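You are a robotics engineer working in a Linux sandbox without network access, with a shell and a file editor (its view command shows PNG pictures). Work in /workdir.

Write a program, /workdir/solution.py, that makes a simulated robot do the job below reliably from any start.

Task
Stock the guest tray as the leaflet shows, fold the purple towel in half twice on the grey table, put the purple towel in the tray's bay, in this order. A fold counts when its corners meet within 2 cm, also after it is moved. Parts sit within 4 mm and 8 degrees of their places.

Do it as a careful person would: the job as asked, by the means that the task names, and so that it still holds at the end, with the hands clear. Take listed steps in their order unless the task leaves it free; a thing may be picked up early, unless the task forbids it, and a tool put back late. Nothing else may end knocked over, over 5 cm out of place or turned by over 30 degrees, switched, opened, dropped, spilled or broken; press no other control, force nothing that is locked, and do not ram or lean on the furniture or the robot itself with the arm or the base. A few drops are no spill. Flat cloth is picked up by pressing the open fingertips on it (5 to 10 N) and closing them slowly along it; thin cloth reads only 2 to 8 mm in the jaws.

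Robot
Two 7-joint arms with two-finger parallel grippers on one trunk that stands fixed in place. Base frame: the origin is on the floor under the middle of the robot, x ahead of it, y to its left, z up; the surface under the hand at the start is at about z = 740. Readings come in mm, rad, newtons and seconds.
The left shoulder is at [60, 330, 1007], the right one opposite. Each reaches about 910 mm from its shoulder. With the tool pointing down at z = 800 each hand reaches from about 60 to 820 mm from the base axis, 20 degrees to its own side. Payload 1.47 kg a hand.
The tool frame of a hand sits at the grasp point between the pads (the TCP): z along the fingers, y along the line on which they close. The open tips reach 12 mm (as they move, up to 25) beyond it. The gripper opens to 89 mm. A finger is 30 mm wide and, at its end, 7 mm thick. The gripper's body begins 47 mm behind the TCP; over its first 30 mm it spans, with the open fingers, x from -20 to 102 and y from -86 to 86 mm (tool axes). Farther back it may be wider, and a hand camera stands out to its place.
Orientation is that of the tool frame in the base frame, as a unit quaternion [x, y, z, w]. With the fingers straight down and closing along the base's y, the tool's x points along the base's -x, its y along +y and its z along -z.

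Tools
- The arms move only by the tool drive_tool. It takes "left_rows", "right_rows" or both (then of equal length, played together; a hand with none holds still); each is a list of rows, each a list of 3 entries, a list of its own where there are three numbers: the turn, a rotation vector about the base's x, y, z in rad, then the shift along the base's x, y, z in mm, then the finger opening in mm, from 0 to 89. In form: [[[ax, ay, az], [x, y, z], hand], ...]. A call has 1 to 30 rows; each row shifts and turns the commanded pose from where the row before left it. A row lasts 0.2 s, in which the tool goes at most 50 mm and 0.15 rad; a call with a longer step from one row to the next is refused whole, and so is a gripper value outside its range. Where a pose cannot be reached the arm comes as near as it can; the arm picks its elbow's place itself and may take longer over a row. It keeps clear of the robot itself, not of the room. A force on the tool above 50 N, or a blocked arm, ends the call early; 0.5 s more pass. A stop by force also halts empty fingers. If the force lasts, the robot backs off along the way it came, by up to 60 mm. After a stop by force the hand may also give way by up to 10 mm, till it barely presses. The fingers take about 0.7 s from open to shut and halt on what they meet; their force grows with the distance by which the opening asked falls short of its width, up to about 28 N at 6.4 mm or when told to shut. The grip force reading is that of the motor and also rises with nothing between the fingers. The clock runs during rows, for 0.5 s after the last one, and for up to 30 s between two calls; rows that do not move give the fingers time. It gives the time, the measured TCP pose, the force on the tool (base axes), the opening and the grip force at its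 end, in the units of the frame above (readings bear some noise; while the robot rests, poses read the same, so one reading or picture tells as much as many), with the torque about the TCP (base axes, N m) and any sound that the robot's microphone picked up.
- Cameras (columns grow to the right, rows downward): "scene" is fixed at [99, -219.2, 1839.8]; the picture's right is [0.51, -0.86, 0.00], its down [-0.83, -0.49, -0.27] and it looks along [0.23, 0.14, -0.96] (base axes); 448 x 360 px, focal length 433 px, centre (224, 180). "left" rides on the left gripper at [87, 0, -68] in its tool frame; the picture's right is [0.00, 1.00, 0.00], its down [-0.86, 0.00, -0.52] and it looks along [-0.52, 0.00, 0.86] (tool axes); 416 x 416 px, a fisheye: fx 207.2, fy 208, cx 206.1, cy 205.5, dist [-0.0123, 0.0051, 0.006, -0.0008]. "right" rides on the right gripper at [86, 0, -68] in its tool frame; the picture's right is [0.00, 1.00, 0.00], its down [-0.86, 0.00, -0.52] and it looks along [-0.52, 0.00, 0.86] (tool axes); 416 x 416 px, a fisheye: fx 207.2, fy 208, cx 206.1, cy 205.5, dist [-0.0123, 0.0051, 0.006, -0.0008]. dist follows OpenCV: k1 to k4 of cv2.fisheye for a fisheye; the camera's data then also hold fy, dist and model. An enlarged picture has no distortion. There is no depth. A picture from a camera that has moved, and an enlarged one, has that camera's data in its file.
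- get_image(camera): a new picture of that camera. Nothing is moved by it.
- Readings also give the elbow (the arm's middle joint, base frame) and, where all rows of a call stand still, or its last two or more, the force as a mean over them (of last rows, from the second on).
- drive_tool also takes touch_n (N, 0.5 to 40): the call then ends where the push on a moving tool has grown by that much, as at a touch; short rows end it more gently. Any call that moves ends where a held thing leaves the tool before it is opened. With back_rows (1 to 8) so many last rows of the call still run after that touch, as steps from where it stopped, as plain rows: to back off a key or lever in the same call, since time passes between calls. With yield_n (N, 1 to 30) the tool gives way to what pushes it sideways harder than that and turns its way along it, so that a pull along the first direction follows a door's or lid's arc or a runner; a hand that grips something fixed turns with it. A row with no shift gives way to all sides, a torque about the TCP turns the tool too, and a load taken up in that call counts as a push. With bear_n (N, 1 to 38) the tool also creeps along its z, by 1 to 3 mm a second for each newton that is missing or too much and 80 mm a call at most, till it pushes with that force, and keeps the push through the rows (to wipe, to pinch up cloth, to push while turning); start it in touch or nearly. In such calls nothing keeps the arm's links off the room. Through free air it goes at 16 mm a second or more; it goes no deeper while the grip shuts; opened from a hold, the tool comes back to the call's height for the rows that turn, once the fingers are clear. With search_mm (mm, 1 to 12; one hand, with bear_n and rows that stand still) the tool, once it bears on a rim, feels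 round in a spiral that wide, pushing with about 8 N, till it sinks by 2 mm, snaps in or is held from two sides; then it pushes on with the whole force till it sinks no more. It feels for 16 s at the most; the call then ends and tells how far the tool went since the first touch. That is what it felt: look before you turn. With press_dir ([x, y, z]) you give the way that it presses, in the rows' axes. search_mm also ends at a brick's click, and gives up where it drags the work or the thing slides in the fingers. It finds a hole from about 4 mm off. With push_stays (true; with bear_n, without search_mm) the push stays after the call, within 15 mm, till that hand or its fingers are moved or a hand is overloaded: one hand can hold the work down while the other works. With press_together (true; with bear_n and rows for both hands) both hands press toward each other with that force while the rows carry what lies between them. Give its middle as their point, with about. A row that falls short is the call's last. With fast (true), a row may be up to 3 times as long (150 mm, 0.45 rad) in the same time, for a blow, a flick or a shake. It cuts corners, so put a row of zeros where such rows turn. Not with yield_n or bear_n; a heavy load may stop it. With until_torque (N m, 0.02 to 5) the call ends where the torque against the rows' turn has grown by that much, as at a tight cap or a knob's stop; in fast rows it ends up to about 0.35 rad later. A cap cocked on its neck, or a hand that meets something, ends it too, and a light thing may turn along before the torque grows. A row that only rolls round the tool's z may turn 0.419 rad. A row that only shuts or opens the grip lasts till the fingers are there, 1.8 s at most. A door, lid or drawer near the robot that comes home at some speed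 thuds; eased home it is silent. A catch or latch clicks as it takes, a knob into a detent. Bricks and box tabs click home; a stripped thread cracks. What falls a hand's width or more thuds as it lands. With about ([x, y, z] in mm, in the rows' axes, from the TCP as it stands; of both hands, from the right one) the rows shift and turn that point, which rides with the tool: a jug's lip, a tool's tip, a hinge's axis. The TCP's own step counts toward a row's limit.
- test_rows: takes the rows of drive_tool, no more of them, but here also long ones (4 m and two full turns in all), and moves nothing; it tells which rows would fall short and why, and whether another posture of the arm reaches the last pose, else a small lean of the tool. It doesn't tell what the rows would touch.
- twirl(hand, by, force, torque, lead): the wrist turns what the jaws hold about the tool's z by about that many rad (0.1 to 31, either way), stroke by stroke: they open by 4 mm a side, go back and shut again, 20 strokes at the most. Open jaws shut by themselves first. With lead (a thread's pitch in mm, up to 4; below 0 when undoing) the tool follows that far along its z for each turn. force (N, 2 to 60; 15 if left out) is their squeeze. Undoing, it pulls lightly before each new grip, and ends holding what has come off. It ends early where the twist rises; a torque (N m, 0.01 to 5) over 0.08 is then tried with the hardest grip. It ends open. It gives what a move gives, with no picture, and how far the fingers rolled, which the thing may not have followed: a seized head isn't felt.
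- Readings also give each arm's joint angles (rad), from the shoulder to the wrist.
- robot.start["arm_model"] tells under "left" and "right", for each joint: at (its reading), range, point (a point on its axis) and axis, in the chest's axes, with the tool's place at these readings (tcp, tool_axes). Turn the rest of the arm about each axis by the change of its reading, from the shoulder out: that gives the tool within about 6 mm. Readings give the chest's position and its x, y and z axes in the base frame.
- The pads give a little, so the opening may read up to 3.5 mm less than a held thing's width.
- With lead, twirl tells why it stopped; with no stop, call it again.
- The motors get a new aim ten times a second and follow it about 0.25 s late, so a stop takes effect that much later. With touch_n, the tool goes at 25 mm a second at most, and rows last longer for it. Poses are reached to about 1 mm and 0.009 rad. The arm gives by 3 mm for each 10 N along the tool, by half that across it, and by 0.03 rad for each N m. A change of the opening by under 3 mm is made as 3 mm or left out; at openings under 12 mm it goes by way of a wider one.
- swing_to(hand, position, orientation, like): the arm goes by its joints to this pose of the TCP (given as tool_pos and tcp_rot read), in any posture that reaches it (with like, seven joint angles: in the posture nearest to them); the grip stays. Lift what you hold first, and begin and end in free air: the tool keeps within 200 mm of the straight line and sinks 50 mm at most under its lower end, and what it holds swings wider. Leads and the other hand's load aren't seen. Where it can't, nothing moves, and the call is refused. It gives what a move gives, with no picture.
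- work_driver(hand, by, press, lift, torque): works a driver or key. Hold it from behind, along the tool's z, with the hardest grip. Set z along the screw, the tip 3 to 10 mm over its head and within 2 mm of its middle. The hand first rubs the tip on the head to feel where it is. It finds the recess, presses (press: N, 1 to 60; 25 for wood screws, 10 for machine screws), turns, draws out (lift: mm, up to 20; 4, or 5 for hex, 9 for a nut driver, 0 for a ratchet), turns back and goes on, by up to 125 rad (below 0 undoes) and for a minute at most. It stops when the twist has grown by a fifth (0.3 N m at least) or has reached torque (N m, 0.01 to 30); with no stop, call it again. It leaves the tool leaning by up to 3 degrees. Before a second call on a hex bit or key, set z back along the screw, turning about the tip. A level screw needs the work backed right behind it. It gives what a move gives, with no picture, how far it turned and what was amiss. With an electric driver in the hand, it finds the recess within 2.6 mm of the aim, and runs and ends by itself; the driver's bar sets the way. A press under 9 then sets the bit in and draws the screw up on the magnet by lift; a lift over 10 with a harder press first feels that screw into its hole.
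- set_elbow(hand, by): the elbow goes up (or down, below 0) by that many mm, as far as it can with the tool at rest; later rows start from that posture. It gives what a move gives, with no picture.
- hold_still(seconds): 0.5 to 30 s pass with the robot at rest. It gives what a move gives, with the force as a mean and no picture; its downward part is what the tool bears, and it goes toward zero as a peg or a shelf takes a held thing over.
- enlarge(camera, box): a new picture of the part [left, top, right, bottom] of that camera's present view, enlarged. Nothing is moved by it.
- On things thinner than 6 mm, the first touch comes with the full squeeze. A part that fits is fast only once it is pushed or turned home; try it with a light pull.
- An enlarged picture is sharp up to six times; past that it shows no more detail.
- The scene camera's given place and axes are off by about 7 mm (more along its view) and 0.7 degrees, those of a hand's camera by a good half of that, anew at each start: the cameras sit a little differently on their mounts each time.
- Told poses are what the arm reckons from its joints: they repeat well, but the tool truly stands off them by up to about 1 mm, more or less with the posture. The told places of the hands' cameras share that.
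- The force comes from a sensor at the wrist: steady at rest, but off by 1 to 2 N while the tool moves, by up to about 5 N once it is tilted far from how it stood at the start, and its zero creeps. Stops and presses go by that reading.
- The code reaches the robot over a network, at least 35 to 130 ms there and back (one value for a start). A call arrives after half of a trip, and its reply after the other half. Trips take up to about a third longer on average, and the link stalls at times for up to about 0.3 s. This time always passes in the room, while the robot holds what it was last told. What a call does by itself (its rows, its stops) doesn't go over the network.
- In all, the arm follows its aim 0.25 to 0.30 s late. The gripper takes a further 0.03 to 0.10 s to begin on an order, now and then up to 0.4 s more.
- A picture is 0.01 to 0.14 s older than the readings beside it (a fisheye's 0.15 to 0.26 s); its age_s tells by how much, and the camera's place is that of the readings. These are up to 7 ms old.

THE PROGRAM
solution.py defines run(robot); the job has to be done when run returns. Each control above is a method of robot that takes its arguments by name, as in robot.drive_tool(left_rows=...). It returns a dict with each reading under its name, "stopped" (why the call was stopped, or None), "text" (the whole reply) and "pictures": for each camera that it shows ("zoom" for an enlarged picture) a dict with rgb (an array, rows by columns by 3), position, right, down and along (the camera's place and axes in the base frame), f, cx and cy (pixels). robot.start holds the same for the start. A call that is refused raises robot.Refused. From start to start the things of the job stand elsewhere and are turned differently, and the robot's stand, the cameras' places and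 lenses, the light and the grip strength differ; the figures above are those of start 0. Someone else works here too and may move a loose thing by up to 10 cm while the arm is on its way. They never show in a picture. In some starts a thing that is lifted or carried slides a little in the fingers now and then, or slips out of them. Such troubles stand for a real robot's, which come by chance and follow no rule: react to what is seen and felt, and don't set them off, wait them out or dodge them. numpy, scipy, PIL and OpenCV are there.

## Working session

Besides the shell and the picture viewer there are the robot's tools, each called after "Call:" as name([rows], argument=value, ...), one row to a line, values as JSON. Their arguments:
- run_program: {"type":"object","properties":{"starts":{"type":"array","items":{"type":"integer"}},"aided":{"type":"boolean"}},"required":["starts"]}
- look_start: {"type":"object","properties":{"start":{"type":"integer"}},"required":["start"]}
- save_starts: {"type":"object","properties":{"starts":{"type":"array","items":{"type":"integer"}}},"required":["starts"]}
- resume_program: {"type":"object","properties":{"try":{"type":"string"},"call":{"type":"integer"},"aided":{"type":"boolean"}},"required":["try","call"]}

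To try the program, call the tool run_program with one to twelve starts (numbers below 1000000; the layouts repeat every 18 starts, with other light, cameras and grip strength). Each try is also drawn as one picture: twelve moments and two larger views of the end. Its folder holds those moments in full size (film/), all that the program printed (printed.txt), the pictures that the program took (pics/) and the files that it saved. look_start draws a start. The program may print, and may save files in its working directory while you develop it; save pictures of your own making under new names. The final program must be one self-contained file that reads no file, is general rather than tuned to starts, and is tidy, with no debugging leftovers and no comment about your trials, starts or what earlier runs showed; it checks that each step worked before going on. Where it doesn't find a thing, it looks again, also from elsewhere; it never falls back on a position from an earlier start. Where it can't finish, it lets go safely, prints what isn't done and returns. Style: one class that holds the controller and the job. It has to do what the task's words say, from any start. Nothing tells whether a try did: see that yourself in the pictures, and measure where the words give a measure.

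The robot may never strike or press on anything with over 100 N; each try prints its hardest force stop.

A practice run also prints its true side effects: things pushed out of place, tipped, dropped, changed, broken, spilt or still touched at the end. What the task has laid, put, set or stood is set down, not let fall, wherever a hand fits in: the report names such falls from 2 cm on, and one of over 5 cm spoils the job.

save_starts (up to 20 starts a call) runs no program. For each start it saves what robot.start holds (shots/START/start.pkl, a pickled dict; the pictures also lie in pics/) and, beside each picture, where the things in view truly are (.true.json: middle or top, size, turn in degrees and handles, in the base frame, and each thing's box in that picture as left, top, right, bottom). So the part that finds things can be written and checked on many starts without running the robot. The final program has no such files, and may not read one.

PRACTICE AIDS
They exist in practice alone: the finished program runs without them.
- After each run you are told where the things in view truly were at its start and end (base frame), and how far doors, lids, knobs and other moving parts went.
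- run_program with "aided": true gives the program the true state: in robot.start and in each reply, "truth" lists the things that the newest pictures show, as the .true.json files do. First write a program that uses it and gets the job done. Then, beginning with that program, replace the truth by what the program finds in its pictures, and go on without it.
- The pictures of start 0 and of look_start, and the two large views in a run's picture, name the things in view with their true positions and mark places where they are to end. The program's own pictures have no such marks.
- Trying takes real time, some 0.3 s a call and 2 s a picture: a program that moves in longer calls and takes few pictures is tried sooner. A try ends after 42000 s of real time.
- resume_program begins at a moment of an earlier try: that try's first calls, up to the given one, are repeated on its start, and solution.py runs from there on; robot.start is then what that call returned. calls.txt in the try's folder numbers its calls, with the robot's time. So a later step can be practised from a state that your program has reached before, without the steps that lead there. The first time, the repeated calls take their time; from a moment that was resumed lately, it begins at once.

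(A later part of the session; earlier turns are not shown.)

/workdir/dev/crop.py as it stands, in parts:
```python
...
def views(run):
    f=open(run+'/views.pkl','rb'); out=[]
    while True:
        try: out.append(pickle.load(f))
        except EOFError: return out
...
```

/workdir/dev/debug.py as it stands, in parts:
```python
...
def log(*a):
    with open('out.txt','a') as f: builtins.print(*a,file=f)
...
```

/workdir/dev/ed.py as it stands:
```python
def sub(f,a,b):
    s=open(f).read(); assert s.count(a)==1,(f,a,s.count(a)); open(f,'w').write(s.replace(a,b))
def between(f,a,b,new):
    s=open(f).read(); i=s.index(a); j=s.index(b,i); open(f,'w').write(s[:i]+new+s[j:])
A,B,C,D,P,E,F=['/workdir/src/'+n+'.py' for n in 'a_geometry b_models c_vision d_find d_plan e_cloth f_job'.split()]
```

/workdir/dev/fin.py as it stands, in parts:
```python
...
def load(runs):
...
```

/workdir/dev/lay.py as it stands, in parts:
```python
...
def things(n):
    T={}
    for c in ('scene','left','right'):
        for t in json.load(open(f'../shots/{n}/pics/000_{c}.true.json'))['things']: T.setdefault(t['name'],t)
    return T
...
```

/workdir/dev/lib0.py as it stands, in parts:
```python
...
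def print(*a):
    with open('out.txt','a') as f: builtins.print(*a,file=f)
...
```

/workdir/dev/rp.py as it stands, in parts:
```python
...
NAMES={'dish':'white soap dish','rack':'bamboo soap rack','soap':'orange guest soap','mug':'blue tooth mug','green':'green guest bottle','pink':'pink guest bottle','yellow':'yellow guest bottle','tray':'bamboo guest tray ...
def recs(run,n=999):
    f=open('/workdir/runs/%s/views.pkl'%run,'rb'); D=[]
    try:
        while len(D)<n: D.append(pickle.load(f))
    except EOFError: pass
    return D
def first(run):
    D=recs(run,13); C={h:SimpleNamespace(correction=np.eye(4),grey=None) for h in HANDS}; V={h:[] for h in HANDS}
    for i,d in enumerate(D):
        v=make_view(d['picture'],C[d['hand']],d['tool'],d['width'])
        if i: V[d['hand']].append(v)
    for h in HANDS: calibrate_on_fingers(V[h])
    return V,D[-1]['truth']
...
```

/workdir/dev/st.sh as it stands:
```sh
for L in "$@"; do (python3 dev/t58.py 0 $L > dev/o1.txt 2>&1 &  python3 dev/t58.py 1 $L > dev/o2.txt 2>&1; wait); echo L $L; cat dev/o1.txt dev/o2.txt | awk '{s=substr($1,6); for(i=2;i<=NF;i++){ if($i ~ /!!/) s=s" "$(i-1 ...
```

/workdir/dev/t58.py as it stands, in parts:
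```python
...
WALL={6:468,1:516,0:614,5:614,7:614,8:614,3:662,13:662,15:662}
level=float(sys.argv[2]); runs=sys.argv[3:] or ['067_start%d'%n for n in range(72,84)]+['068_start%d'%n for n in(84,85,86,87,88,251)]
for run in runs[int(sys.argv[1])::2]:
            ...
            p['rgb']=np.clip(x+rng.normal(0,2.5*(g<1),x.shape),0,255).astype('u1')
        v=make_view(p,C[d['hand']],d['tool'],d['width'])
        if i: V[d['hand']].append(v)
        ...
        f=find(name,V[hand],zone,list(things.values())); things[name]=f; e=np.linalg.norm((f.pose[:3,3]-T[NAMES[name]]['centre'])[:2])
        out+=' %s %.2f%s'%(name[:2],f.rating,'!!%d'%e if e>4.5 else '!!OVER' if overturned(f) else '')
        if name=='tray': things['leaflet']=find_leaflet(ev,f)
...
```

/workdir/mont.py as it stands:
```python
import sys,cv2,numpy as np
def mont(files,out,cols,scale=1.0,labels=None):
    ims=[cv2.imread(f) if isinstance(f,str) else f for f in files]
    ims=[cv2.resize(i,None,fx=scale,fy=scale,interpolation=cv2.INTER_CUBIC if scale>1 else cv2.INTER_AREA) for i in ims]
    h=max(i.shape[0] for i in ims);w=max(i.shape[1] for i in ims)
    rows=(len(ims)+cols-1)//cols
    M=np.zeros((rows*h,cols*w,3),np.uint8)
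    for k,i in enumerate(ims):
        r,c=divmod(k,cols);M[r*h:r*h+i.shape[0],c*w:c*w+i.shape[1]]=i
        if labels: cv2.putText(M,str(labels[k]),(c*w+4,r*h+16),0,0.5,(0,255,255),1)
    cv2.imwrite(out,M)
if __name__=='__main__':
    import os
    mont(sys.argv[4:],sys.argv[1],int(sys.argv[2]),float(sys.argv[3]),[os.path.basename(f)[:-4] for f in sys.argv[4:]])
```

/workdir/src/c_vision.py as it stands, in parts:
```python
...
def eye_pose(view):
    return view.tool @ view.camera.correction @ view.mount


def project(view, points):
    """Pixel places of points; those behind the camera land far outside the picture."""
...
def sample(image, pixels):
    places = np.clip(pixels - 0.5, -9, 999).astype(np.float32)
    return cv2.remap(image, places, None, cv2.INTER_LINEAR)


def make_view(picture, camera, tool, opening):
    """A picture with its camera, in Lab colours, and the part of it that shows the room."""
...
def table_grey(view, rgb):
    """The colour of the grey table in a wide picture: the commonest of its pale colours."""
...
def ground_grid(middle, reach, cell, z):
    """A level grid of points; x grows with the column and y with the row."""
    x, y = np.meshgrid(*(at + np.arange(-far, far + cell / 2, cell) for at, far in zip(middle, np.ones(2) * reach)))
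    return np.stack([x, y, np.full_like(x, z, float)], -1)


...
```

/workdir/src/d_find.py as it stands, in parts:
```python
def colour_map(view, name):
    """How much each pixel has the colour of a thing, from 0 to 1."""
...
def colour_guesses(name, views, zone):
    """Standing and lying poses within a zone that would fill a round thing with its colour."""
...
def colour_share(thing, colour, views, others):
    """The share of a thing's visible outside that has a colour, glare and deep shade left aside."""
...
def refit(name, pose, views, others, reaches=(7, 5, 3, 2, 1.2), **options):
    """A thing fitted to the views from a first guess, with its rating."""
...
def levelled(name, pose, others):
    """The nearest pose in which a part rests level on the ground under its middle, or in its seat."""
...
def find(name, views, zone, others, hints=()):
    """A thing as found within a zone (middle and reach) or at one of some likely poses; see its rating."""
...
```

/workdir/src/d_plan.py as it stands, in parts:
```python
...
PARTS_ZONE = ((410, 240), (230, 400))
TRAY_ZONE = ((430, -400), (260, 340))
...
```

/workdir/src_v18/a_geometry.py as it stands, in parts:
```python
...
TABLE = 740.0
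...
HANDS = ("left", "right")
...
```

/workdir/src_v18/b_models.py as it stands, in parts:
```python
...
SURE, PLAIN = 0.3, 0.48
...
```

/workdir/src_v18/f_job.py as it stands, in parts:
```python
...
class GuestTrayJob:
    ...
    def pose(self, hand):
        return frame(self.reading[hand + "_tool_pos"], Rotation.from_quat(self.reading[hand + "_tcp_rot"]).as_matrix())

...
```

View /workdir/v/a.png

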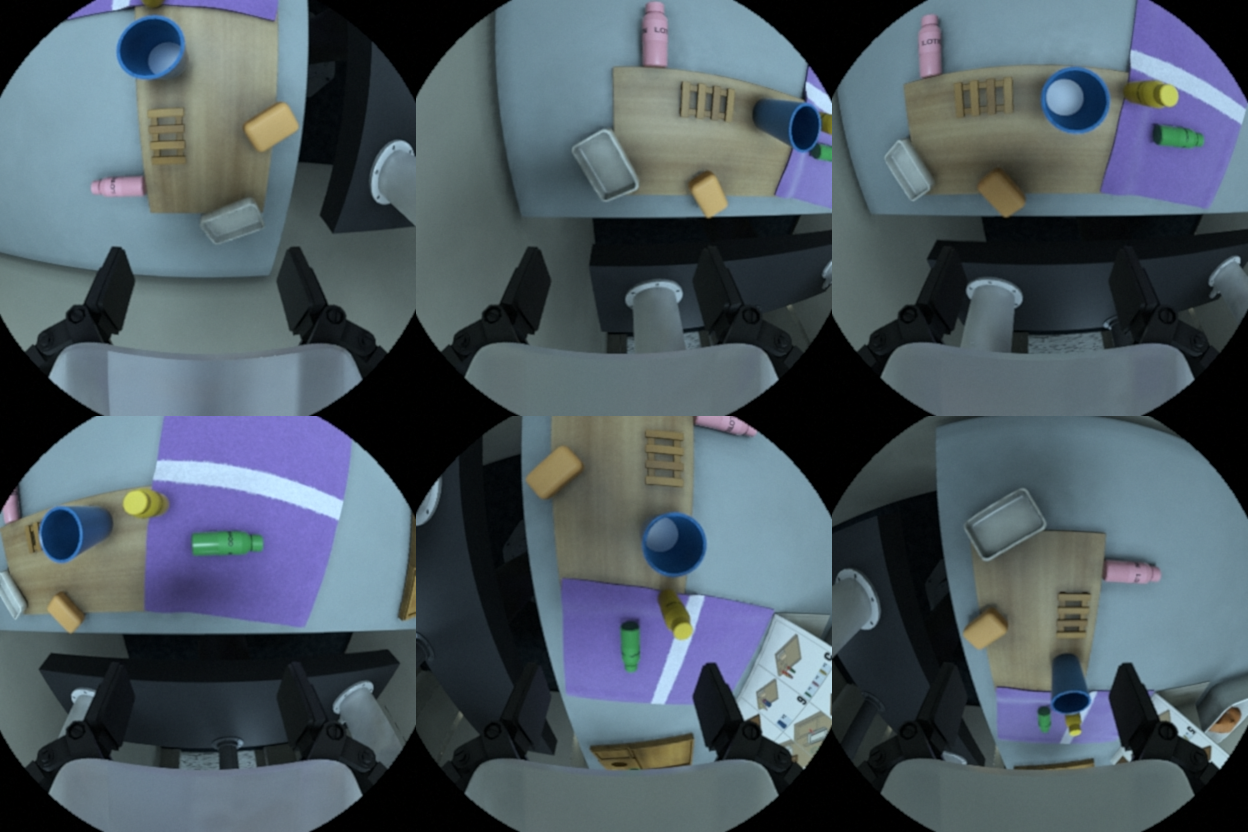

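```bash
cd /workdir && grep -E "pic|TROUBLE" runs/077_start423/out.txt | cut -c1-120 | head -12; echo; awk '/^stock green/,/^stock mug/' runs/077_start421/out.txt | cut -c1-140 | head -40; grep "pic12 green" runs/077_start421/out.txt; cat > dev/t76.py <<'EOF'
exec(open('/workdir/dev/rp.py').read())
V,T=first('077_start423'); things={}
things['tray']=find('tray',V['right'],TRAY_ZONE,[]); O=list(things.values())
print([ (h,V[h][0].camera.grey,V[h][0].camera.correction[:3,3]) for h in HANDS])
for g in colour_guesses('pink',V['left'],PARTS_ZONE):
    t=refit('pink',levelled('pink',g,O),V['left'],O); print(g[:3,3],g[:3,2],t.pose[:3,3],'%.2f %.2f'%(t.rating,t.support),colour_share(t,'pink',V['left'],O))
c=np.array(T[NAMES['pink']]['centre'])
for v in V['left']:
    P=project(v,c+[[x,y,8] for x in(-30,-20,-10,0) for y in (-6,0,6)])[None]; L=sample(v.lab,P)[0]
    print(sample(v.room,P).mean().round(1),'L',L[:,0].mean().round(),'hue',np.degrees(np.arctan2(L[:,2],L[:,1])).round()[::2],'sat',(np.hypot(L[:,1],L[:,2])/(L[:,0]+16)).round(2)[::2],sample(colour_map(v,'pink'),P).mean())
EOF
python3 dev/t76.py
```

```text
    pic0 walls [500. 716. 740.] yaw 0 r0.00 
    pic12 walls [500. 760. 740.] yaw 0 r0.00 
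    pic12 tray [ 473.4 -428.   740. ] yaw -167 r0.61 err [-0.6 -1. ] tilt 0/0 yaw -0.1
    pic12 leaflet [ 664. -124.  740.] yaw -2 r0.00 err [ 0.5 -4. ]
    pic12 yellow [459.6 115.  795.6] yaw -22 r0.62 err [-0.4 -1.   0.6] tilt 1/1 yaw 0.0
    pic12 pink [525.2 361.1 754. ] yaw 90 r0.20 err [-0.8 -0.9  0. ] tilt 90/90 yaw 0.0
  !! TROUBLE RuntimeError('the pink is not to be seen')
END t131 calls 94 pics 28 cpu 9 left bulges 470 486

stock green [t332 c225 cpu32]
      test: right hand would fall short: row 6, 7, 8, 9, 10, 11, 12, 13, 14 (row 6: the arm would meet the other arm; short by 43.0 mm and 0
      test: right hand would fall short: row 6, 7, 8, 9, 10, 11, 12, 13, 14 (row 6: the arm would meet the other arm; short by 43.0 mm and 0
      test: right hand would fall short: row 6, 7, 8, 9 (row 6: the arm would meet the other arm; short by 91.0 mm and 0.401 rad; another po
      test: right hand would fall short: row 6, 7, 8, 9 (row 6: the arm would meet the other arm; short by 91.0 mm and 0.401 rad; another po
      test: right hand would fall short: row 6, 7, 8, 9 (row 6: the arm would meet the other arm; short by 136.0 mm and 0.576 rad; another p
      test: right hand would fall short: row 6, 7, 8, 9 (row 6: the arm would meet the other arm; short by 136.0 mm and 0.576 rad; another p
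   plan green left [ 375. -120.  781.] cost 5.8 w28/16 lean/swivel [0.4 0.7 0.4 0.9]
 pick  [t337 c233 cpu33]
  swing left [t338 c234 cpu33]
    pic52 green [256.6 388.6 782.8] yaw -1 r0.72 err [1.6 0.6 1.8] tilt 1/0 yaw 0.0
     touch False [-0.1 -0.2  0.2] [-0.1  4.3 -3.2] F [1.3, 0.6, -0.2]
    grip 18 -> 27.5 24N [260.1 394.  810.1] F [1.1, 0.3, -0.4]
 put False [t348 c241 cpu33]
  swing left [t349 c243 cpu33]
    pic53 green [494.3 163.9 796.7] yaw -30 r0.69 err [ 0.3 -1.1  0.7] tilt 2/1 yaw 0.0
    hold change [-0.3  0.9  4.1] [0.  1.8 0. ]
     servo False [-0.5  0.4  0.6] [-3.7 -1.4  0.6] F [1.2, 0.3, -0.5]
     servo False [ 0.5 -0.5 -0.4] [-2.2 -1.1 -1.8] F [1.2, 0.4, -0.8]
      stop: stopped in row 10 (left hand): the force on the tool changed by as muc
     touch True [ 0.1 -0.4  7.1] [ 3.9  0.3 -1.1] F [1.0, 0.4, 0.2]
    grip 36 -> 35.6 0N [502.3 169.1 812.7] F [1.0, 0.4, 0.0]
    grip 89 -> 88.9 0N [509.4 171.9 869.6] F [1.0, 0.3, -0.2]
    pic54 green [496.3 165.4 782.4] yaw -35 r0.76 err [ 1.3 -0.6  1.4] tilt 1/0 yaw 0.0
    misfit [522.8   5.6   1. ] False
 swing left [t365 c254 cpu35]
   plan green right direct cost 0.8 w28/16 lean/swivel [ 0.  -0.3  0.  -0.3]
 pick  [t368 c257 cpu35]
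    pic55 green [495.  165.2 781. ] yaw -39 r0.67 err [-0.  -0.8 -0. ] tilt 0/0 yaw 0.0
     touch False [ 0.1 -0.1 -1.3] [0.4 6.3 2.2] F [0.3, -0.4, -0.1]
    grip 18 -> 27.9 24N [495.  165.3 807.9] F [0.2, -0.5, 0.0]
 put True [t380 c263 cpu35]
    pic56 green [ 362.4 -340.1  817.8] yaw -82 r0.53 err [-1.6 -0.1 -0.2] tilt 2/1 yaw 0.0
    pic57 tray [ 419.6 -399.1  740. ] yaw 83 r0.85 err [-1.4 -0.1] tilt 0/0 yaw 0.3
    hold change [-1.6  0.3  1.4] [-0.4  1.9 -0. ]
     servo False [ 0.   0.1 -0. ] [-1.9  2.1  0.1] F [0.1, -0.5, -0.7]
      stop: stopped in row 17 (right hand): the force on the tool changed by as mu
     touch True [ 1.  -0.1  1.6] [-1.9  2.1  0.1] F [0.2, -0.2, 0.1]
    grip 36 -> 35.6 0N [ 367.7 -341.1  817. ] F [0.3, -0.1, -0.3]
    grip 89 -> 88.9 0N [ 367.9 -340.7  877.1] F [0.2, -0.6, -0.3]
    pic12 green [255.5 387.7 781. ] yaw -1 r0.68 err [ 0.5 -0.3  0. ] tilt 0/0 yaw 0.0
    pic12 green [255.1 387.  781. ] yaw 4 r0.75 err [ 0.1 -1.   0. ] tilt 0/0 yaw 0.0
[('left', array([125.4 , 139.07, 132.4 ], dtype=float32), array([ 2.1 , -0.37, -0.64])), ('right', array([153.88, 160.76, 165.7 ], dtype=float32), array([0.53, 0.52, 2.41]))]
[494. 368. 788.] [0. 0. 1.] [493.6  368.26 782.12] 0.05 0.17 0.17839965
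[520. 372. 788.] [0. 0. 1.] [519.23 368.2  780.77] 0.03 0.16 0.11782962
[524. 360. 758.] [-1.  0.  0.] [524.87 361.3  753.65] 0.14 0.34 0.24995427
[524. 360. 758.] [1. 0. 0.] [525.3  361.22 754.88] 0.20 0.52 0.23495676
[472. 360. 758.] [-1.  0.  0.] [472.62 361.11 754.46] 0.02 0.14 0.083001815
[472. 360. 758.] [1. 0. 0.] [464.25 366.09 756.47] 0.01 0.07 0.11016937
1.0 L 54.0 hue [-25. -24. -24. -25. -24. -29.] sat [0.3  0.3  0.31 0.32 0.31 0.3 ] 0.22565687
1.0 L 51.0 hue [-25. -22. -25. -25. -23. -29.] sat [0.31 0.3  0.31 0.31 0.31 0.29] 0.25916326
1.0 L 47.0 hue [-27. -23. -24. -26. -25. -31.] sat [0.3  0.3  0.3  0.3  0.3  0.29] 0.17317946
0.0 L 38.0 hue [-28. -30. -25. -27. -27. -41.] sat [0.29 0.27 0.3  0.28 0.28 0.02] 0.052408937
0.0 L 26.0 hue [-25.   0.   0. -25.   0. -29.] sat [0.31 0.   0.   0.31 0.   0.29] 0.08407315
1.0 L 47.0 hue [-23. -21. -22. -24. -23. -26.] sat [0.31 0.31 0.31 0.31 0.31 0.29] 0.3716285
```

```bash
cd /workdir && cat > dev/t77.py <<'EOF'
exec(open('/workdir/dev/rp.py').read())
# per camera: samples of the first picture and a reference colour of the bare table, from the true places
out=[]; seen=set()
for p in sorted(glob.glob('/workdir/runs/*/views.pkl'))[::-1]:
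    run=p.split('/')[-2]; n=int(run.split('start')[1])
    if n in seen: continue
    try: D=recs(run,3)
    except Exception: continue
    if len(D)<3 or [d['hand'] for d in D]!=['left','left','right']: continue
    seen.add(n); out.append((n,[{k:d[k] for k in('picture','tool','width','grey','hand','truth')} for d in (D[0],D[2])]))
pickle.dump(out,open('/workdir/dev/greys.pkl','wb')); print(len(out))
EOF
python3 dev/t77.py; cat > dev/t78.py <<'EOF'
exec(open('/workdir/dev/rp.py').read())
G=pickle.load(open('/workdir/dev/greys.pkl','rb'))
def ref(d):
    cam=SimpleNamespace(correction=np.eye(4),grey=None); v=make_view(d['picture'],cam,d['tool'],d['width']); rgb=cv2.GaussianBlur(np.asarray(d['picture']['rgb'],np.float32),(0,0),0.7)
    T=d['truth']; top=T['grey table']['top']; g=ground_grid(eye_pose(v)[:2,3],260,5,TABLE).reshape(-1,3); ok=(g[:,0]>top[0]-400)&(g[:,0]<top[0]-45)&(np.abs(g[:,1]-top[1])<560)
    for k,t in T.items():
        if k in('grey table',) or 'centre' not in t: continue
        r={'bamboo guest tray':(165,165),'toiletries board':(105,170),'purple towel':(195,150),'guest tray leaflet':(0,0)}.get(k,(70,70))
        ok&=(np.abs(g[:,:2]-t['centre'][:2])>r).any(1)
    px=project(v,g[ok])[None]; c=sample(rgb,px)[0][sample(v.room,px)[0]>.5]
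    return v,rgb,np.median(c[c.sum(1)>=np.percentile(c.sum(1),35)],0),len(c)
if __name__=='__main__':
    R=[]
    for n,pair in G:
        for d in pair:
            v,rgb,r,k=ref(d); e=table_grey(v,rgb); err=np.log(e/r); err-=err.mean(); R.append((np.abs(err).max(),n,d['hand'],r,e,k))
    R.sort(key=lambda x:-x[0])
    for x in R[:12]: print('%.3f'%x[0],*x[1:])
    C=np.array([x[3] for x in R]); print('paleness',np.percentile(np.ptp(C,axis=1)/C.max(1),[50,90,99,100])); print('log r/g',np.percentile(np.log(C[:,0]/C[:,1]),[0,5,50,95,100]),'log b/g',np.percentile(np.log(C[:,2]/C[:,1]),[0,5,50,95,100]),'level',np.percentile(C.mean(1),[0,5,50,95,100]))
EOF
python3 dev/t78.py
```

```text
95Traceback (most recent call last):
  File "/workdir/dev/t78.py", line 16, in <module>
    v,rgb,r,k=ref(d); e=table_grey(v,rgb); err=np.log(e/r); err-=err.mean(); R.append((np.abs(err).max(),n,d['hand'],r,e,k))
              ~~~^^^
  File "/workdir/dev/t78.py", line 5, in ref
    T=d['truth']; top=T['grey table']['top']; g=ground_grid(eye_pose(v)[:2,3],260,5,TABLE).reshape(-1,3); ok=(g[:,0]>top[0]-400)&(g[:,0]<top[0]-45)&(np.abs(g[:,1]-top[1])<560)
                      ~^^^^^^^^^^^^^^
KeyError: 'grey table'
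```

```bash
cd /workdir && sed -i "s/T=d\['truth'\]; top=/T={**TT,**d['truth']}; top=/; s/^def ref(d):/def ref(d,TT):/; s/v,rgb,r,k=ref(d)/v,rgb,r,k=ref(d,pair[1]['truth'])/; s/top=T\['grey table'\]\['top'\]/top=T.get('grey table',{'top':[680,-70]})['top']/" dev/t78.py && python3 dev/t78.py
```

```text
0.136 423 left [129.07 162.15 177.8 ] [125.4  139.07 132.4 ] 1351
0.055 302 right [162.   157.2  148.77] [219.17 197.55 183.97] 109
0.051 86 right [142.15 142.83 136.59] [183.84 171.29 163.3 ] 106
0.050 140 right [133.   133.96 131.68] [173.55 162.76 158.6 ] 111
0.048 2 right [160.86 164.32 161.44] [184.85 177.32 170.87] 71
0.045 14 right [165.53 171.67 166.2 ] [209.47 202.54 196.86] 114
0.041 138 right [155.7  157.47 147.19] [192.53 182.06 172.03] 415
0.033 56 right [182.51 188.04 185.44] [206.89 203.14 200.02] 78
0.032 74 right [203.34 199.16 188.23] [216.8  202.82 191.16] 81
0.024 69 right [147.24 143.45 135.95] [156.06 146.41 139.1 ] 213
0.024 303 right [150.63 147.13 130.4 ] [159.96 150.59 133.67] 203
0.023 15 right [148.38 148.91 138.8 ] [163.67 157.71 149.  ] 198
paleness [0.06 0.12 0.22 0.27]
log r/g [-0.23 -0.06 -0.    0.05  0.13] log b/g [-0.16 -0.1  -0.05  0.01  0.09] level [122.5  141.52 170.44 211.54 254.56]
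```

```bash
cd /workdir && cat > dev/t79.py <<'EOF'
__name__='x'; exec(open('/workdir/dev/t78.py').read())
S=[]
for n,pair in G:
    for d in pair:
        v,rgb,r,k=ref(d,pair[1]['truth']); px=project(v,ground_grid(eye_pose(v)[:2,3],260,5,TABLE)); S.append((n,d['hand'],sample(rgb,px)[sample(v.room,px)>.5],r,k))
def old(c):
    p=c[(np.ptp(c,axis=1)<.27*c.max(1))&(c.max(1)>60)]
    if len(p)<5: return np.ones(3)
    return np.median(p[p.sum(1)>=np.percentile(p.sum(1),35)],0)
def new(P,q,m,b):
    def f(c):
        p=c[(np.ptp(c,axis=1)<P*c.max(1))&(c.sum(1)>b*np.median(c.sum(1)))]; r=p[:,0]/p[:,1]; p=p[r<m*np.percentile(r,q)]
        return np.median(p[p.sum(1)>=np.percentile(p.sum(1),35)],0)
    return f
for name,f in [('old',old)]+[((P,q,m,b),new(P,q,m,b)) for P in(.5,) for q in(5,10,15) for m in(1.04,1.06,1.09) for b in(.6,.8)]:
    out=''
    for cast in((1,1,1),(.8,1,1.15),(1.15,1,.8),(.85,1,.85),(1.15,1,1.15)):
        E=[];Lv=[]
        for n,h,c,r,k in S:
            if cast!=(1,1,1) and np.ptp(r)/r.max()>.15: continue
            g=np.array(cast)/max(cast); e=np.log(f(c*g)/(r*g)); Lv.append(e.mean()); E.append(np.abs(e-e.mean()).max())
        out+=' | %.3f %.3f %.3f L%.2f %.2f'%(np.mean(E),np.percentile(E,95),max(E),min(Lv),max(Lv))
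    print(name,out)
EOF
python3 dev/t79.py
```

```text
old  | 0.007 0.024 0.136 L-0.16 0.25 | 0.065 0.198 0.276 L-0.48 0.38 | 0.155 0.276 0.334 L-5.19 0.14 | 0.055 0.119 0.147 L-0.12 0.16 | 0.007 0.043 0.056 L-0.05 0.26
(0.5, 5, 1.04, 0.6)  | 0.002 0.004 0.016 L-0.09 0.13 | 0.002 0.004 0.016 L-0.08 0.13 | 0.002 0.004 0.016 L-0.08 0.13 | 0.002 0.004 0.016 L-0.08 0.13 | 0.002 0.004 0.016 L-0.09 0.13
(0.5, 5, 1.04, 0.8)  | 0.002 0.004 0.016 L-0.07 0.14 | 0.002 0.004 0.016 L-0.07 0.14 | 0.002 0.004 0.016 L-0.08 0.14 | 0.002 0.004 0.016 L-0.08 0.14 | 0.002 0.004 0.016 L-0.07 0.14
(0.5, 5, 1.06, 0.6)  | 0.002 0.004 0.041 L-0.07 0.17 | 0.002 0.005 0.043 L-0.06 0.17 | 0.002 0.004 0.041 L-0.06 0.17 | 0.002 0.004 0.041 L-0.06 0.17 | 0.002 0.004 0.042 L-0.07 0.17
(0.5, 5, 1.06, 0.8)  | 0.003 0.005 0.045 L-0.06 0.25 | 0.003 0.005 0.045 L-0.05 0.26 | 0.003 0.005 0.046 L-0.06 0.25 | 0.003 0.005 0.045 L-0.06 0.25 | 0.003 0.005 0.045 L-0.06 0.26
(0.5, 5, 1.09, 0.6)  | 0.007 0.046 0.055 L-0.04 0.28 | 0.007 0.047 0.056 L-0.04 0.28 | 0.007 0.048 0.055 L-0.04 0.28 | 0.007 0.048 0.055 L-0.04 0.28 | 0.007 0.047 0.056 L-0.04 0.28
(0.5, 5, 1.09, 0.8)  | 0.007 0.050 0.055 L-0.03 0.30 | 0.008 0.050 0.054 L-0.03 0.30 | 0.007 0.050 0.055 L-0.03 0.30 | 0.008 0.050 0.055 L-0.03 0.30 | 0.008 0.050 0.054 L-0.03 0.30
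(0.5, 10, 1.04, 0.6)  | 0.002 0.004 0.016 L-0.09 0.13 | 0.002 0.004 0.020 L-0.08 0.13 | 0.002 0.004 0.012 L-0.08 0.13 | 0.002 0.004 0.016 L-0.08 0.13 | 0.002 0.004 0.016 L-0.09 0.13
(0.5, 10, 1.04, 0.8)  | 0.002 0.004 0.013 L-0.07 0.14 | 0.002 0.004 0.016 L-0.07 0.14 | 0.002 0.004 0.013 L-0.07 0.14 | 0.002 0.004 0.013 L-0.07 0.14 | 0.002 0.004 0.013 L-0.07 0.14
(0.5, 10, 1.06, 0.6)  | 0.003 0.005 0.046 L-0.06 0.24 | 0.003 0.005 0.046 L-0.06 0.25 | 0.003 0.005 0.046 L-0.06 0.24 | 0.003 0.005 0.046 L-0.06 0.24 | 0.003 0.005 0.046 L-0.06 0.24
(0.5, 10, 1.06, 0.8)  | 0.003 0.005 0.045 L-0.05 0.26 | 0.003 0.005 0.045 L-0.05 0.27 | 0.003 0.005 0.045 L-0.05 0.26 | 0.003 0.005 0.045 L-0.05 0.26 | 0.003 0.005 0.045 L-0.05 0.27
(0.5, 10, 1.09, 0.6)  | 0.007 0.048 0.056 L-0.04 0.28 | 0.007 0.047 0.056 L-0.04 0.28 | 0.007 0.048 0.056 L-0.04 0.28 | 0.007 0.048 0.056 L-0.04 0.28 | 0.007 0.048 0.056 L-0.04 0.28
(0.5, 10, 1.09, 0.8)  | 0.008 0.050 0.055 L-0.03 0.30 | 0.008 0.050 0.055 L-0.03 0.30 | 0.008 0.050 0.054 L-0.03 0.30 | 0.008 0.050 0.054 L-0.03 0.30 | 0.008 0.050 0.054 L-0.03 0.30
(0.5, 15, 1.04, 0.6)  | 0.002 0.004 0.023 L-0.08 0.13 | 0.002 0.004 0.023 L-0.08 0.13 | 0.002 0.004 0.024 L-0.08 0.13 | 0.002 0.004 0.025 L-0.08 0.13 | 0.002 0.004 0.023 L-0.08 0.13
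(0.5, 15, 1.04, 0.8)  | 0.002 0.004 0.024 L-0.07 0.14 | 0.002 0.004 0.024 L-0.07 0.14 | 0.002 0.004 0.024 L-0.07 0.14 | 0.002 0.004 0.024 L-0.07 0.14 | 0.002 0.004 0.024 L-0.07 0.14
(0.5, 15, 1.06, 0.6)  | 0.003 0.005 0.046 L-0.06 0.25 | 0.003 0.005 0.046 L-0.06 0.25 | 0.003 0.005 0.046 L-0.06 0.25 | 0.003 0.005 0.046 L-0.06 0.25 | 0.003 0.005 0.046 L-0.06 0.25
(0.5, 15, 1.06, 0.8)  | 0.003 0.006 0.046 L-0.04 0.27 | 0.003 0.007 0.047 L-0.04 0.27 | 0.003 0.006 0.046 L-0.04 0.27 | 0.003 0.006 0.046 L-0.04 0.27 | 0.003 0.006 0.046 L-0.04 0.27
(0.5, 15, 1.09, 0.6)  | 0.007 0.047 0.056 L-0.04 0.28 | 0.007 0.048 0.056 L-0.04 0.28 | 0.007 0.048 0.057 L-0.04 0.28 | 0.007 0.048 0.057 L-0.04 0.28 | 0.007 0.048 0.056 L-0.04 0.28
(0.5, 15, 1.09, 0.8)  | 0.008 0.050 0.055 L-0.03 0.30 | 0.008 0.051 0.055 L-0.03 0.30 | 0.008 0.050 0.054 L-0.03 0.30 | 0.008 0.050 0.054 L-0.03 0.30 | 0.008 0.051 0.055 L-0.03 0.30
```

```bash
cd /workdir && python3 - <<'EOF'
exec(open('/workdir/dev/ed.py').read())
between(C,'def table_grey','def ground_grid','''def table_grey(view, rgb):
    """The colour of the grey table in a wide picture: the least reddish of its bright, pale colours."""
    pixels = project(view, ground_grid(eye_pose(view)[:2, 3], 260, 5, TABLE))
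    colours = sample(rgb, pixels)[sample(view.room, pixels) > 0.5]
    bright = colours[colours.sum(1) > 0.8 * np.median(colours.sum(1))]
    pale = bright[np.ptp(bright, axis=1) < 0.5 * bright.max(1)]
    redness = pale[:, 0] / pale[:, 1]
    grey = pale[redness < 1.04 * np.percentile(redness, 10)]
    return np.median(grey[grey.sum(1) >= np.percentile(grey.sum(1), 35)], 0).astype(np.float32)


''')
EOF
awk '$2>312 && $2<372' runs/076_start421/calls.txt | cut -c1-150; ls runs/076_start421/pics/*.png | sed 's#.*/##' | tr '\n' ' '
```

```text
219 315.3 s drive_tool
220 316.6 s drive_tool
221 318.2 s drive_tool
222 319.6 s drive_tool
223 319.6 s enlarge
224 319.7 s get_image
225 320.8 s test_rows
226 320.8 s test_rows
227 320.9 s test_rows
228 320.9 s test_rows
229 321.0 s test_rows
230 321.1 s test_rows
231 324.8 s drive_tool
232 324.9 s test_rows
233 326.1 s drive_tool
234 327.2 s swing_to
235 328.6 s drive_tool
236 328.7 s enlarge
237 329.7 s drive_tool
238 332.3 s drive_tool
239 333.6 s drive_tool
240 334.8 s drive_tool
241 334.9 s test_rows
242 336.1 s drive_tool
243 337.6 s swing_to
244 338.4 s drive_tool
245 339.8 s drive_tool
246 341.4 s swing_to
247 342.6 s drive_tool
248 342.6 s get_image
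249 343.4 s drive_tool
250 345.9 s swing_to
251 347.1 s drive_tool
252 347.2 s get_image
253 348.0 s drive_tool
254 350.2 s swing_to
255 351.4 s drive_tool
256 351.5 s get_image
257 352.5 s drive_tool
258 353.5 s swing_to
259 354.7 s drive_tool
260 358.9 s drive_tool
261 358.9 s get_image
262 359.0 s get_image
263 359.8 s drive_tool
264 362.0 s swing_to
265 363.2 s drive_tool
266 365.6 s drive_tool
267 365.6 s get_image
268 365.7 s get_image
269 366.5 s drive_tool
270 368.7 s swing_to
271 369.9 s drive_tool
000_left.png 000_right.png 000_scene.png 004_left.png 010_left.png 011_right.png 017_left.png 018_right.png 024_left.png 025_right.png 031_left.png 032_right.png 038_left.png 039_right.png 045_left.png 046_right.png 054_zoom.png 065_left.png 069_left.png 074_left.png 081_zoom.png 091_zoom.png 098_zoom.png 106_zoom.png 114_zoom.png 115_right.png 122_zoom.png 123_right.png 130_zoom.png 140_zoom.png 148_zoom.png 155_zoom.png 163_zoom.png 164_right.png 171_zoom.png 172_right.png 178_zoom.png 188_zoom.png 195_zoom.png 202_zoom.png 209_zoom.png 210_right.png 217_zoom.png 218_right.png 221_zoom.png 229_zoom.png 230_right.png 236_zoom.png 237_right.png 241_zoom.png 248_zoom.png 249_right.png 256_zoom.png 257_right.png 270_zoom.png 282_left.png 287_left.png 291_left.png 296_left.png 297_right.png 303_left.png 304_right.png 309_left.png 310_right.png 315_left.png 316_right.png 322_left.png 323_right.png 328_left.png 329_right.png 333_left.png 338_left.png 342_left.png 347_left.png 348_right.png 353_left.png 354_right.png 360_left.png 361_right.png 366_left.png 367_right.png 372_left.png 373_right.png 379_left.png 380_right.png 
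```

```bash
cd /workdir && cat dev/t65.py; sed -n 12,60p dev/debug.py | cut -c1-230
```

```text
import glob,re
n=0; seen=set()
for f in sorted(glob.glob('runs/0[5-9]?_start*/out.txt'))[::-1]:
    L=open(f).read().split('\n'); s=f.split('start')[1].split('/')[0]
    if s in seen or not any(l.startswith('stock ') for l in L): continue
    seen.add(s); n+=1
    for i,l in enumerate(L):
        if 'TROUBLE' in l and ('left the tool' in l or 'left the hand' in l):
            plan=[x for x in L[:i] if x.strip().startswith('plan ')]
            if not plan: continue
            name=plan[-1].split()[1]
            g=[x for x in L[:i] if x.strip().startswith('grip')][-1]; pk=[x for x in L[:i] if x.strip().startswith('pic') and ' %s '%name in x][-1]
            ctx=[x.strip()[:14] for x in L[i-4:i] if re.match(r' *(put|pick|swing)',x)]
            nxt=[x.strip() for x in L[i:] if x.strip().startswith('pic') and ' %s '%name in x]
            P=lambda x:[float(v) for v in re.search(r'\[(.*?)\]',x).group(1).split()]
            d='%3.0f z%3.0f %s'%(((P(nxt[0])[0]-P(pk)[0])**2+(P(nxt[0])[1]-P(pk)[1])**2)**.5,P(nxt[0])[2]-740,re.search(r'tilt \S+',nxt[0]).group(0)) if nxt and 'tilt' in nxt[0] else '-'
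            print(f[5:17].split('/')[0].replace('_start',' '),name,plan[-1].split()[2],re.search(r'(row \d+)?(?= \()',l[30:]).group(0),ctx[-1:],d)
print(n)
        r=turn(A[i]*(q[i]-m['at'][i])); P[i+1:]=(P[i+1:]-P[i])@r.T+P[i]; A[i+1:]=A[i+1:]@r.T
    return P,A
class Spy:
    elbow=wrist=0
    def __init__(s,robot): s.r=robot; s.start=robot.start; s.Refused=robot.Refused; s.calls=0; s.truth={}; s.pics=0
    def __getattr__(s,k):
        def call(**a):
            s.calls+=1; r=getattr(s.r,k)(**a); s.last=r
            if k in('get_image','enlarge'):
                T=r.get('truth') or []; T=T['things'] if isinstance(T,dict) else T
                s.truth={t['name']:t for t in T} if k=='get_image' and a['camera']=='scene' else {**s.truth,**{t['name']:t for t in T}}
            if 'left_joint angles' in r and 'arm_model' in s.start:
                P,A=fk(s.start['arm_model']['left'],r['left_joint angles']); e=max((P[3]+150*A[3])[1],0); w=(P[5]+120*A[5])[1]
                s.elbow=max(s.elbow,e); s.wrist=max(s.wrist,w)
                if k not in('get_image','enlarge','test_rows') and ('left_rows' in a or a.get('hand')=='left'):
                    with open('joints.txt','a') as f: builtins.print('c%d t%.0f %s'%(s.calls,r['clock'],k[:5]),'tool %4d %4d %4d'%tuple(r['left_tool_pos']),'q',' '.join('%5.2f'%x for x in r['left_joint angles']),'elbow %4d %4d %4d
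            if r.get('stopped'): log('      stop:',r['stopped'][:70])
            if k=='test_rows' and 'every row' not in r['text']: log('      test:',r['text'][:150])
            if 'sound' in r and r['sound']: log('      sound:',r['sound'])
            return r
        return call
class Debug(GuestTrayJob):
    depth=0
    def look(s,hand,*a,**k):
        v=super().look(hand,*a,**k); r=s.robot
        pickle.dump(dict(n=r.pics,hand=hand,picture=next(iter(r.last['pictures'].values())),tool=v.tool,width=s.width(hand),correction=v.camera.correction.copy(),grey=v.camera.grey,
                         things={n:t.pose for n,t in s.things.items()},truth=dict(r.truth),clock=s.reading['clock']),open('views.pkl','ab'))
        r.pics+=1; return v
    def note(s,t):
        super().note(t); s.tell(t)
    def tell(s,t):
        T=s.robot.truth.get(NAMES.get(t.name)); e=''
        if T and t.name=='towel': e='size %s '%t.size+('err %s'%(t.corners-T['own_corners'])[:,:2].round().astype(int).tolist() if t.size[0]>260 else 'c0 err %s '%(t.corners[0]-T['own_corners'][0])[:2]+s.stack())
        elif T and t.name=='leaflet': e='err %s'%(t.pose[:2,3]-T['centre'][:2]+[96.5,0])
        elif T: e='err %s tilt %.0f/%s yaw %.1f'%((t.pose[:3,3]-T['centre'])[:3 if t.name in PARTS else 2],np.degrees(np.arccos(min(1,t.pose[2,2]))),T['tilt'],(np.degrees(heading(t.pose[:3,0]))-T['yaw']+90)%180-90 if t.name not in
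        log('    pic%d %s %s yaw %.0f r%.2f'%(s.robot.pics-1,t.name,t.pose[:3,3],np.degrees(heading(t.pose[:3,0])),t.rating),e)
        pickle.dump(dict(n=s.robot.pics-1,name=t.name,pose=t.pose),open('notes.pkl','ab'))
    def stack(s):
        T=s.robot.truth.get('purple towel')
        if not T: return ''
        c=np.array(T['own_corners']); m=np.array(T['centre']); g=m-c.mean(0); sp=np.linalg.norm((c[:,None]-c[None])[...,:2],axis=2).max()
        an=heading(g)+np.arctan2(61,86) if sp<100 else heading(c[0]-c[1])-np.pi/2; L=(c-c[0])@turn(UP*an)
        if sp>100: return 'HALF left %s right %s top %d'%((L[3]-L[0]).round(),(L[2]-L[1]).round(),T['top_z']-740)
        out=' '.join('%3d,%3d,%2d'%(*L[i,:2],c[i,2]-740) for i in(0,3,2,1))+' top %d SPREAD %.0f at %s %.0fdeg'%(T['top_z']-740,sp,c[0,:2],np.degrees(an))
        tr=s.things['tray'].pose
        if abs(inward(tr,m)[:2]).max()<140: out+=' BAY mid %s c0 %s turn %.0f'%(inward(tr,m).round(),inward(tr,c[0]).round(),np.degrees(wrap(an-heading(tr[:3,0])-np.pi/2)))
        return out
    def check_hold(s,hands,n):
        log('    hold',[(s.width(h),s.reading[h+'_grip_force'],round(s.pose(h)[2,3])) for h in hands]); super().check_hold(hands,n)
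```

```bash
cd /workdir && cat > dev/t80.sh <<'EOF'
# survey vision over every logged start
R=$(python3 - <<'E'
import pickle,glob
S={n for n,_ in pickle.load(open('/workdir/dev/greys.pkl','rb'))}; out={}
import os
for p in sorted(glob.glob('/workdir/runs/*/views.pkl')):
    r=p.split('/')[-2]; n=int(r.split('start')[1])
    if n in S and os.path.getsize(p)>7e6 and 'prepare' in open(p[:-9]+'out.txt').read(300): out[n]=r
print(*out.values())
E
)
bash dev/st.sh "0 $R" | tail -1
EOF
time bash dev/t80.sh
```

```text
0 bo 0.49!!4 w-2 l-3 t7.0 | 6 w-4 l-3 t5.0 | 5 w2 l16 t14.0 | 11 w3 l10 t12.0 | 13 w-2 l10 t10.0 | 15 w2 l10 t8.0 | 2 w3 l-3 t6.0 | 8 w2 l12 t12.0 | 125 w-1 l0 t4.0 | 53 w-1 l4 t4.0 | 89 w-1 l-3 t5.0 | 9 w-1 l-3 t7.0 | 233 so 0.38!!5 w3 l4 t5.0 | 55 w0 l4 t4.0 | 58 w-5 l-1 t7.0 | 60 w-4 l-3 t6.0 | 62 w-2 l12 t11.0 | 67 gr 0.66!!6 w2 l10 t10.0 | 72 w2 l-3 t8.0 | 74 w-1 l0 t2.0 | 76 w-1 l-1 t7.0 | 78 ye 0.69!!5 w-4 l-7 t4.0 | 80 w2 l12 t11.0 | 82 w3 l9 t7.0 | 100 w3 l5 t4.0 | 84 w-1 l2 t6.0 | 86 w-1 l1 t6.0 | 88 w-1 l6 t7.0 | 93 w2 l6 t8.0 | 96 w0 l-3 t3.0 | 109 w0 l8 t5.0 | 111 w2 l2 t7.0 | 113 w-2 l8 t11.0 | 116 w2 l8 t7.0 | 304 w-1 l2 t5.0 | 126 w2 l0 t7.0 | 131 w-2 l12 t12.0 | 133 w2 l-1 t7.0 | 136 w-1 l5 t4.0 | 139 w2 l10 t8.0 | 141 w6 l2 t10.0 | 300 w-1 l2 t5.0 | 302 w3 l1 t2.0 | 305 w3 l4 t5.0 | 308 w3 l0 t6.0 | 421 w2 l-1 t7.0 | 1 w0 l4 t8.0 | 17 w-1 l4 t6.0 | 10 w3 l9 t8.0 | 12 w-5 l2 t2.0 | 14 w-1 l1 t3.0 | 16 w-1 l6 t7.0 | 3 w2 l6 t8.0 | 107 w3 l4 t3.0 | 35 w3 l4 t3.0 | 71 w-1 l4 t5.0 | 4 w-1 l2 t5.0 | 41 w6 l12 t13.0 | 54 bo 0.33!!6 w6 l-3 t6.0 | 56 w3 l-3 t6.0 | 59 w-2 l16 t13.0 | 61 w2 l-1 t6.0 | 65 w-1 l10 t12.0 | 69 w2 l6 t7.0 | 73 w-4 l0 t4.0 | 75 w2 l6 t8.0 | 77 w2 l8 t12.0 | 79 w2 l-5 t7.0 | 81 w-1 l-3 t7.0 | 83 w-1 l10 t12.0 | 251 w-1 l4 t4.0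 | 85 gr 0.56!!5 w6 l10 t8.0 | 87 di 0.51!!4 w2 l10 t7.0 | 90 bo 0.33!!5 w2 l-3 t10.0 | 94 w-1 l-1 t7.0 | 99 w-1 l0 t6.0 | 110 so 0.31!!6 w3 l-3 t5.0 | 112 w-1 l-1 t6.0 | 114 w-4 l0 t5.0 | 119 w-1 l6 t12.0 | 307 w0 l0 t6.0 | 130 w3 l-1 t8.0 | 132 w-4 l-3 t4.0 | 135 w-1 l0 t7.0 | 138 w3 l2 t3.0 | 140 w-1 l1 t3.0 | 215 w3 l4 t4.0 | 301 w2 l6 t10.0 | 303 di 0.53!!5 w2 l6 t8.0 | 306 bo 0.54!!6 w2 l-3 t5.0 | 309 w2 l2 t5.0 | 423 w3 l0 t7.0 | 
real	7m23.557s
user	14m1.697s
sys	0m24.082s
```

```bash
cd /workdir && python3 dev/t65.py | sort -k3,3 | cut -c1-90; sed -n 60,76p dev/debug.py | cut -c1-10 >/dev/null; sed -n 106,166p dev/debug.py | cut -c1-200 | grep -n "def \|TROUBLE"
```

```text
96
056 10 dish right row 4 ['put True [t106']  13 z 13 tilt 0/0
056 13 dish right row 5 ['put True [t114']   7 z 13 tilt 0/0
063 41 dish left  ['swing left [t9'] 409 z 13 tilt 0/0
063 41 dish left row 1 [] 409 z 13 tilt 0/0
067 72 dish right row 20 ['put True [t110'] 339 z 28 tilt 0/0
068 93 dish right row 4 ['put True [t108']   7 z 13 tilt 0/0
070 116 dish left row 3 ['put False [t84']   2 z 20 tilt 6/0
071 130 dish right row 3 []   5 z 13 tilt 6/0
071 132 dish left row 3 ['put False [t90']   2 z 18 tilt 0/0
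071 133 dish left row 3 ['put False [t89']   1 z 16 tilt 6/10
075 309 dish right row 1 ['put True [t228']   7 z 13 tilt 0/0
061 4 green right row 6 ['put True [t402']  33 z 23 tilt 90/90
064 60 green right row 17 ['put True [t290'] 506 z 21 tilt 90/90
068 86 green right row 19 ['put True [t378'] 586 z 48 tilt 0/0
071 215 green right row 4 ['put True [t345']  66 z 18 tilt 90/89
071 215 green right row 5 ['put True [t317']  84 z 14 tilt 90/90
056 10 mug right row 5 [] -
061 2 mug right row 5 [] -
061 7 mug right row 6 [] -
061 9 mug right row 6 [] -
064 55 mug right row 15 ['put True [t321'] 495 z 25 tilt 90/87
068 251 pink right row 1 ['put True [t346']   6 z 14 tilt 90/90
056 1 rack right row 5 ['put True [t141']  10 z 14 tilt 0/0
061 3 rack left row 3 []   5 z 14 tilt 2/0
061 8 rack right row 2 []   2 z 28 tilt 1/0
063 41 rack right row 8 ['put True [t158'] 128 z 10 tilt 19/50
064 62 rack right row 3 []   1 z  9 tilt 1/0
067 77 rack right row 11 ['put True [t158'] 237 z  8 tilt 0/1
067 81 rack left  ['swing left [t2'] 324 z  8 tilt 0/0
070 112 rack right row 16 ['put True [t208'] 443 z 28 tilt 1/0
070 88 rack right row 8 ['put True [t175'] 159 z  8 tilt 0/0
070 99 rack left  ['swing left [t1'] 356 z  8 tilt 1/180
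077 421 rack left row 3 ['put False [t14']   2 z 14 tilt 0/0
077 421 rack left row 5 ['swing left [t1'] 501 z  4 tilt 1/0
056 13 soap left row 3 []   4 z 21 tilt 14/14
061 17 soap right row 5 ['put True [t233']  27 z 17 tilt 0/0
063 37 soap right row 4 ['put True [t184']   3 z 21 tilt 1/0
063 48 soap right row 1 ['put True [t240']   1 z 21 tilt 1/0
063 48 soap right row 1 ['put True [t266']   1 z 21 tilt 1/0
068 251 soap left row 3 ['put False [t22']  13 z 23 tilt 9/0
070 111 soap left row 3 ['put False [t19']   1 z 21 tilt 1/0
070 111 soap left row 3 ['put False [t27']   9 z 20 tilt 2/0
070 99 soap right row 4 ['put True [t246']  47 z 17 tilt 0/0
071 130 soap left  ['swing left [t2'] 127 z 35 tilt 9/90
071 136 soap right row 7 ['put True [t259'] 104 z 17 tilt 0/0
075 302 soap right row 1 ['put False [t33']   6 z 24 tilt 89/90
063 37 yellow left row 3 ['put False [t29']  42 z 13 tilt 91/90
063 37 yellow left row 3 []   1 z 10 tilt 91/90
4:    def prepare(s):
8:    def plan(s,*a):
12:    def set_grip(s,h,o):
14:    def measure_load(s,*a):
17:    def drive(s,paths,*a,**k):
22:    def check(s,h,n):
24:def bpeek(s,tag):
33:def traced(name):
35:    def g(s,*a,**k):
39:            if not hasattr(e,'told'): e.told=1; log('  !! TROUBLE',repr(e)[:200])
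47:def towel_misfit(*a):
49:def run(robot):
```

```bash
cd /workdir && python3 - <<'EOF'
s=open('dev/t58.py').read()
s=s.replace("level=float(sys.argv[2]);","mode=sys.argv[2]; level=0;")
s=s.replace("        v=make_view(p,","""        x=np.asarray(p['rgb'],np.float32); k,a=mode[0],float(mode[1:])
        if k=='b': x=cv2.GaussianBlur(x,(0,0),a)
        if k=='n': x=x+rng.normal(0,a,x.shape)
        if k=='g': x=255*(x/255)**a
        if k=='s': m=x@np.float32([.3,.59,.11]); x=m[...,None]+a*(x-m[...,None])
        if k=='c': x=x*np.float32([1-a,1,1+a*.6])
        p['rgb']=np.clip(x,0,255).astype('u1')
        v=make_view(p,""")
s=s.replace("'!!%d'%e if e>4.5","'!!%d'%e if e>7 or f.rating<SURE")
open('dev/t81.py','w').write(s)
open('dev/st2.sh','w').write(r'''for L in "$@"; do (python3 dev/t81.py 0 $L > dev/o1.txt 2>&1 &  python3 dev/t81.py 1 $L > dev/o2.txt 2>&1; wait); echo -n "$L: "; cat dev/o1.txt dev/o2.txt | awk '{s=""; for(i=2;i<=NF;i++){ if($i ~ /!!/) s=s" "$(i-1)" "$i; if(($i=="wall"||$i=="leaf"||$i=="towel"||$i=="brink") && ($(i+1)>20||$(i+1)<-20)) s=s" "substr($i,1,1)$(i+1)}; if(s!=""||NF<12) printf "%s%s | ", substr($1,6), s}'; echo; done''')
EOF
time bash dev/st2.sh b1.2 n9 g0.75 g1.3 s0.75 
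```

```text
b1.2: 79 so 0.29!!8 | 
n9: 
g0.75: 73 l60 | 
g1.3: 
s0.75: 72 so 0.16!!1 | 74 so 0.30!!1 | 76 so 0.21!!0 | 78 so 0.19!!0 | 82 so 0.22!!0 | 84 so 0.18!!0 | 86 so 0.21!!1 | 73 so 0.15!!1 l60 | 75 so 0.18!!1 | 77 so 0.17!!1 | 79 so 0.15!!3 | 81 so 0.23!!0 | 83 so 0.31!!199 | 85 so 0.26!!3 | 87 so 0.28!!0 | 251 so 0.17!!1 | 
real	7m13.828s
user	13m42.243s
sys	0m23.942s
```

```bash
cd /workdir && time bash dev/st2.sh s1.3 c0.25 c-0.25
```

```text
s1.3: 
c0.25: 
c-0.25: 72 l-35 | 78 ye 0.23!!1 so 0.24!!130 ra 0.18!!141 w-68 l-143 | 84 so 0.27!!1 w-165 | 73 w-116 l-143 | 251 ra 0.57!!39 w-165 l-143 | 
real	4m29.412s
user	8m29.562s
sys	0m14.641s
```

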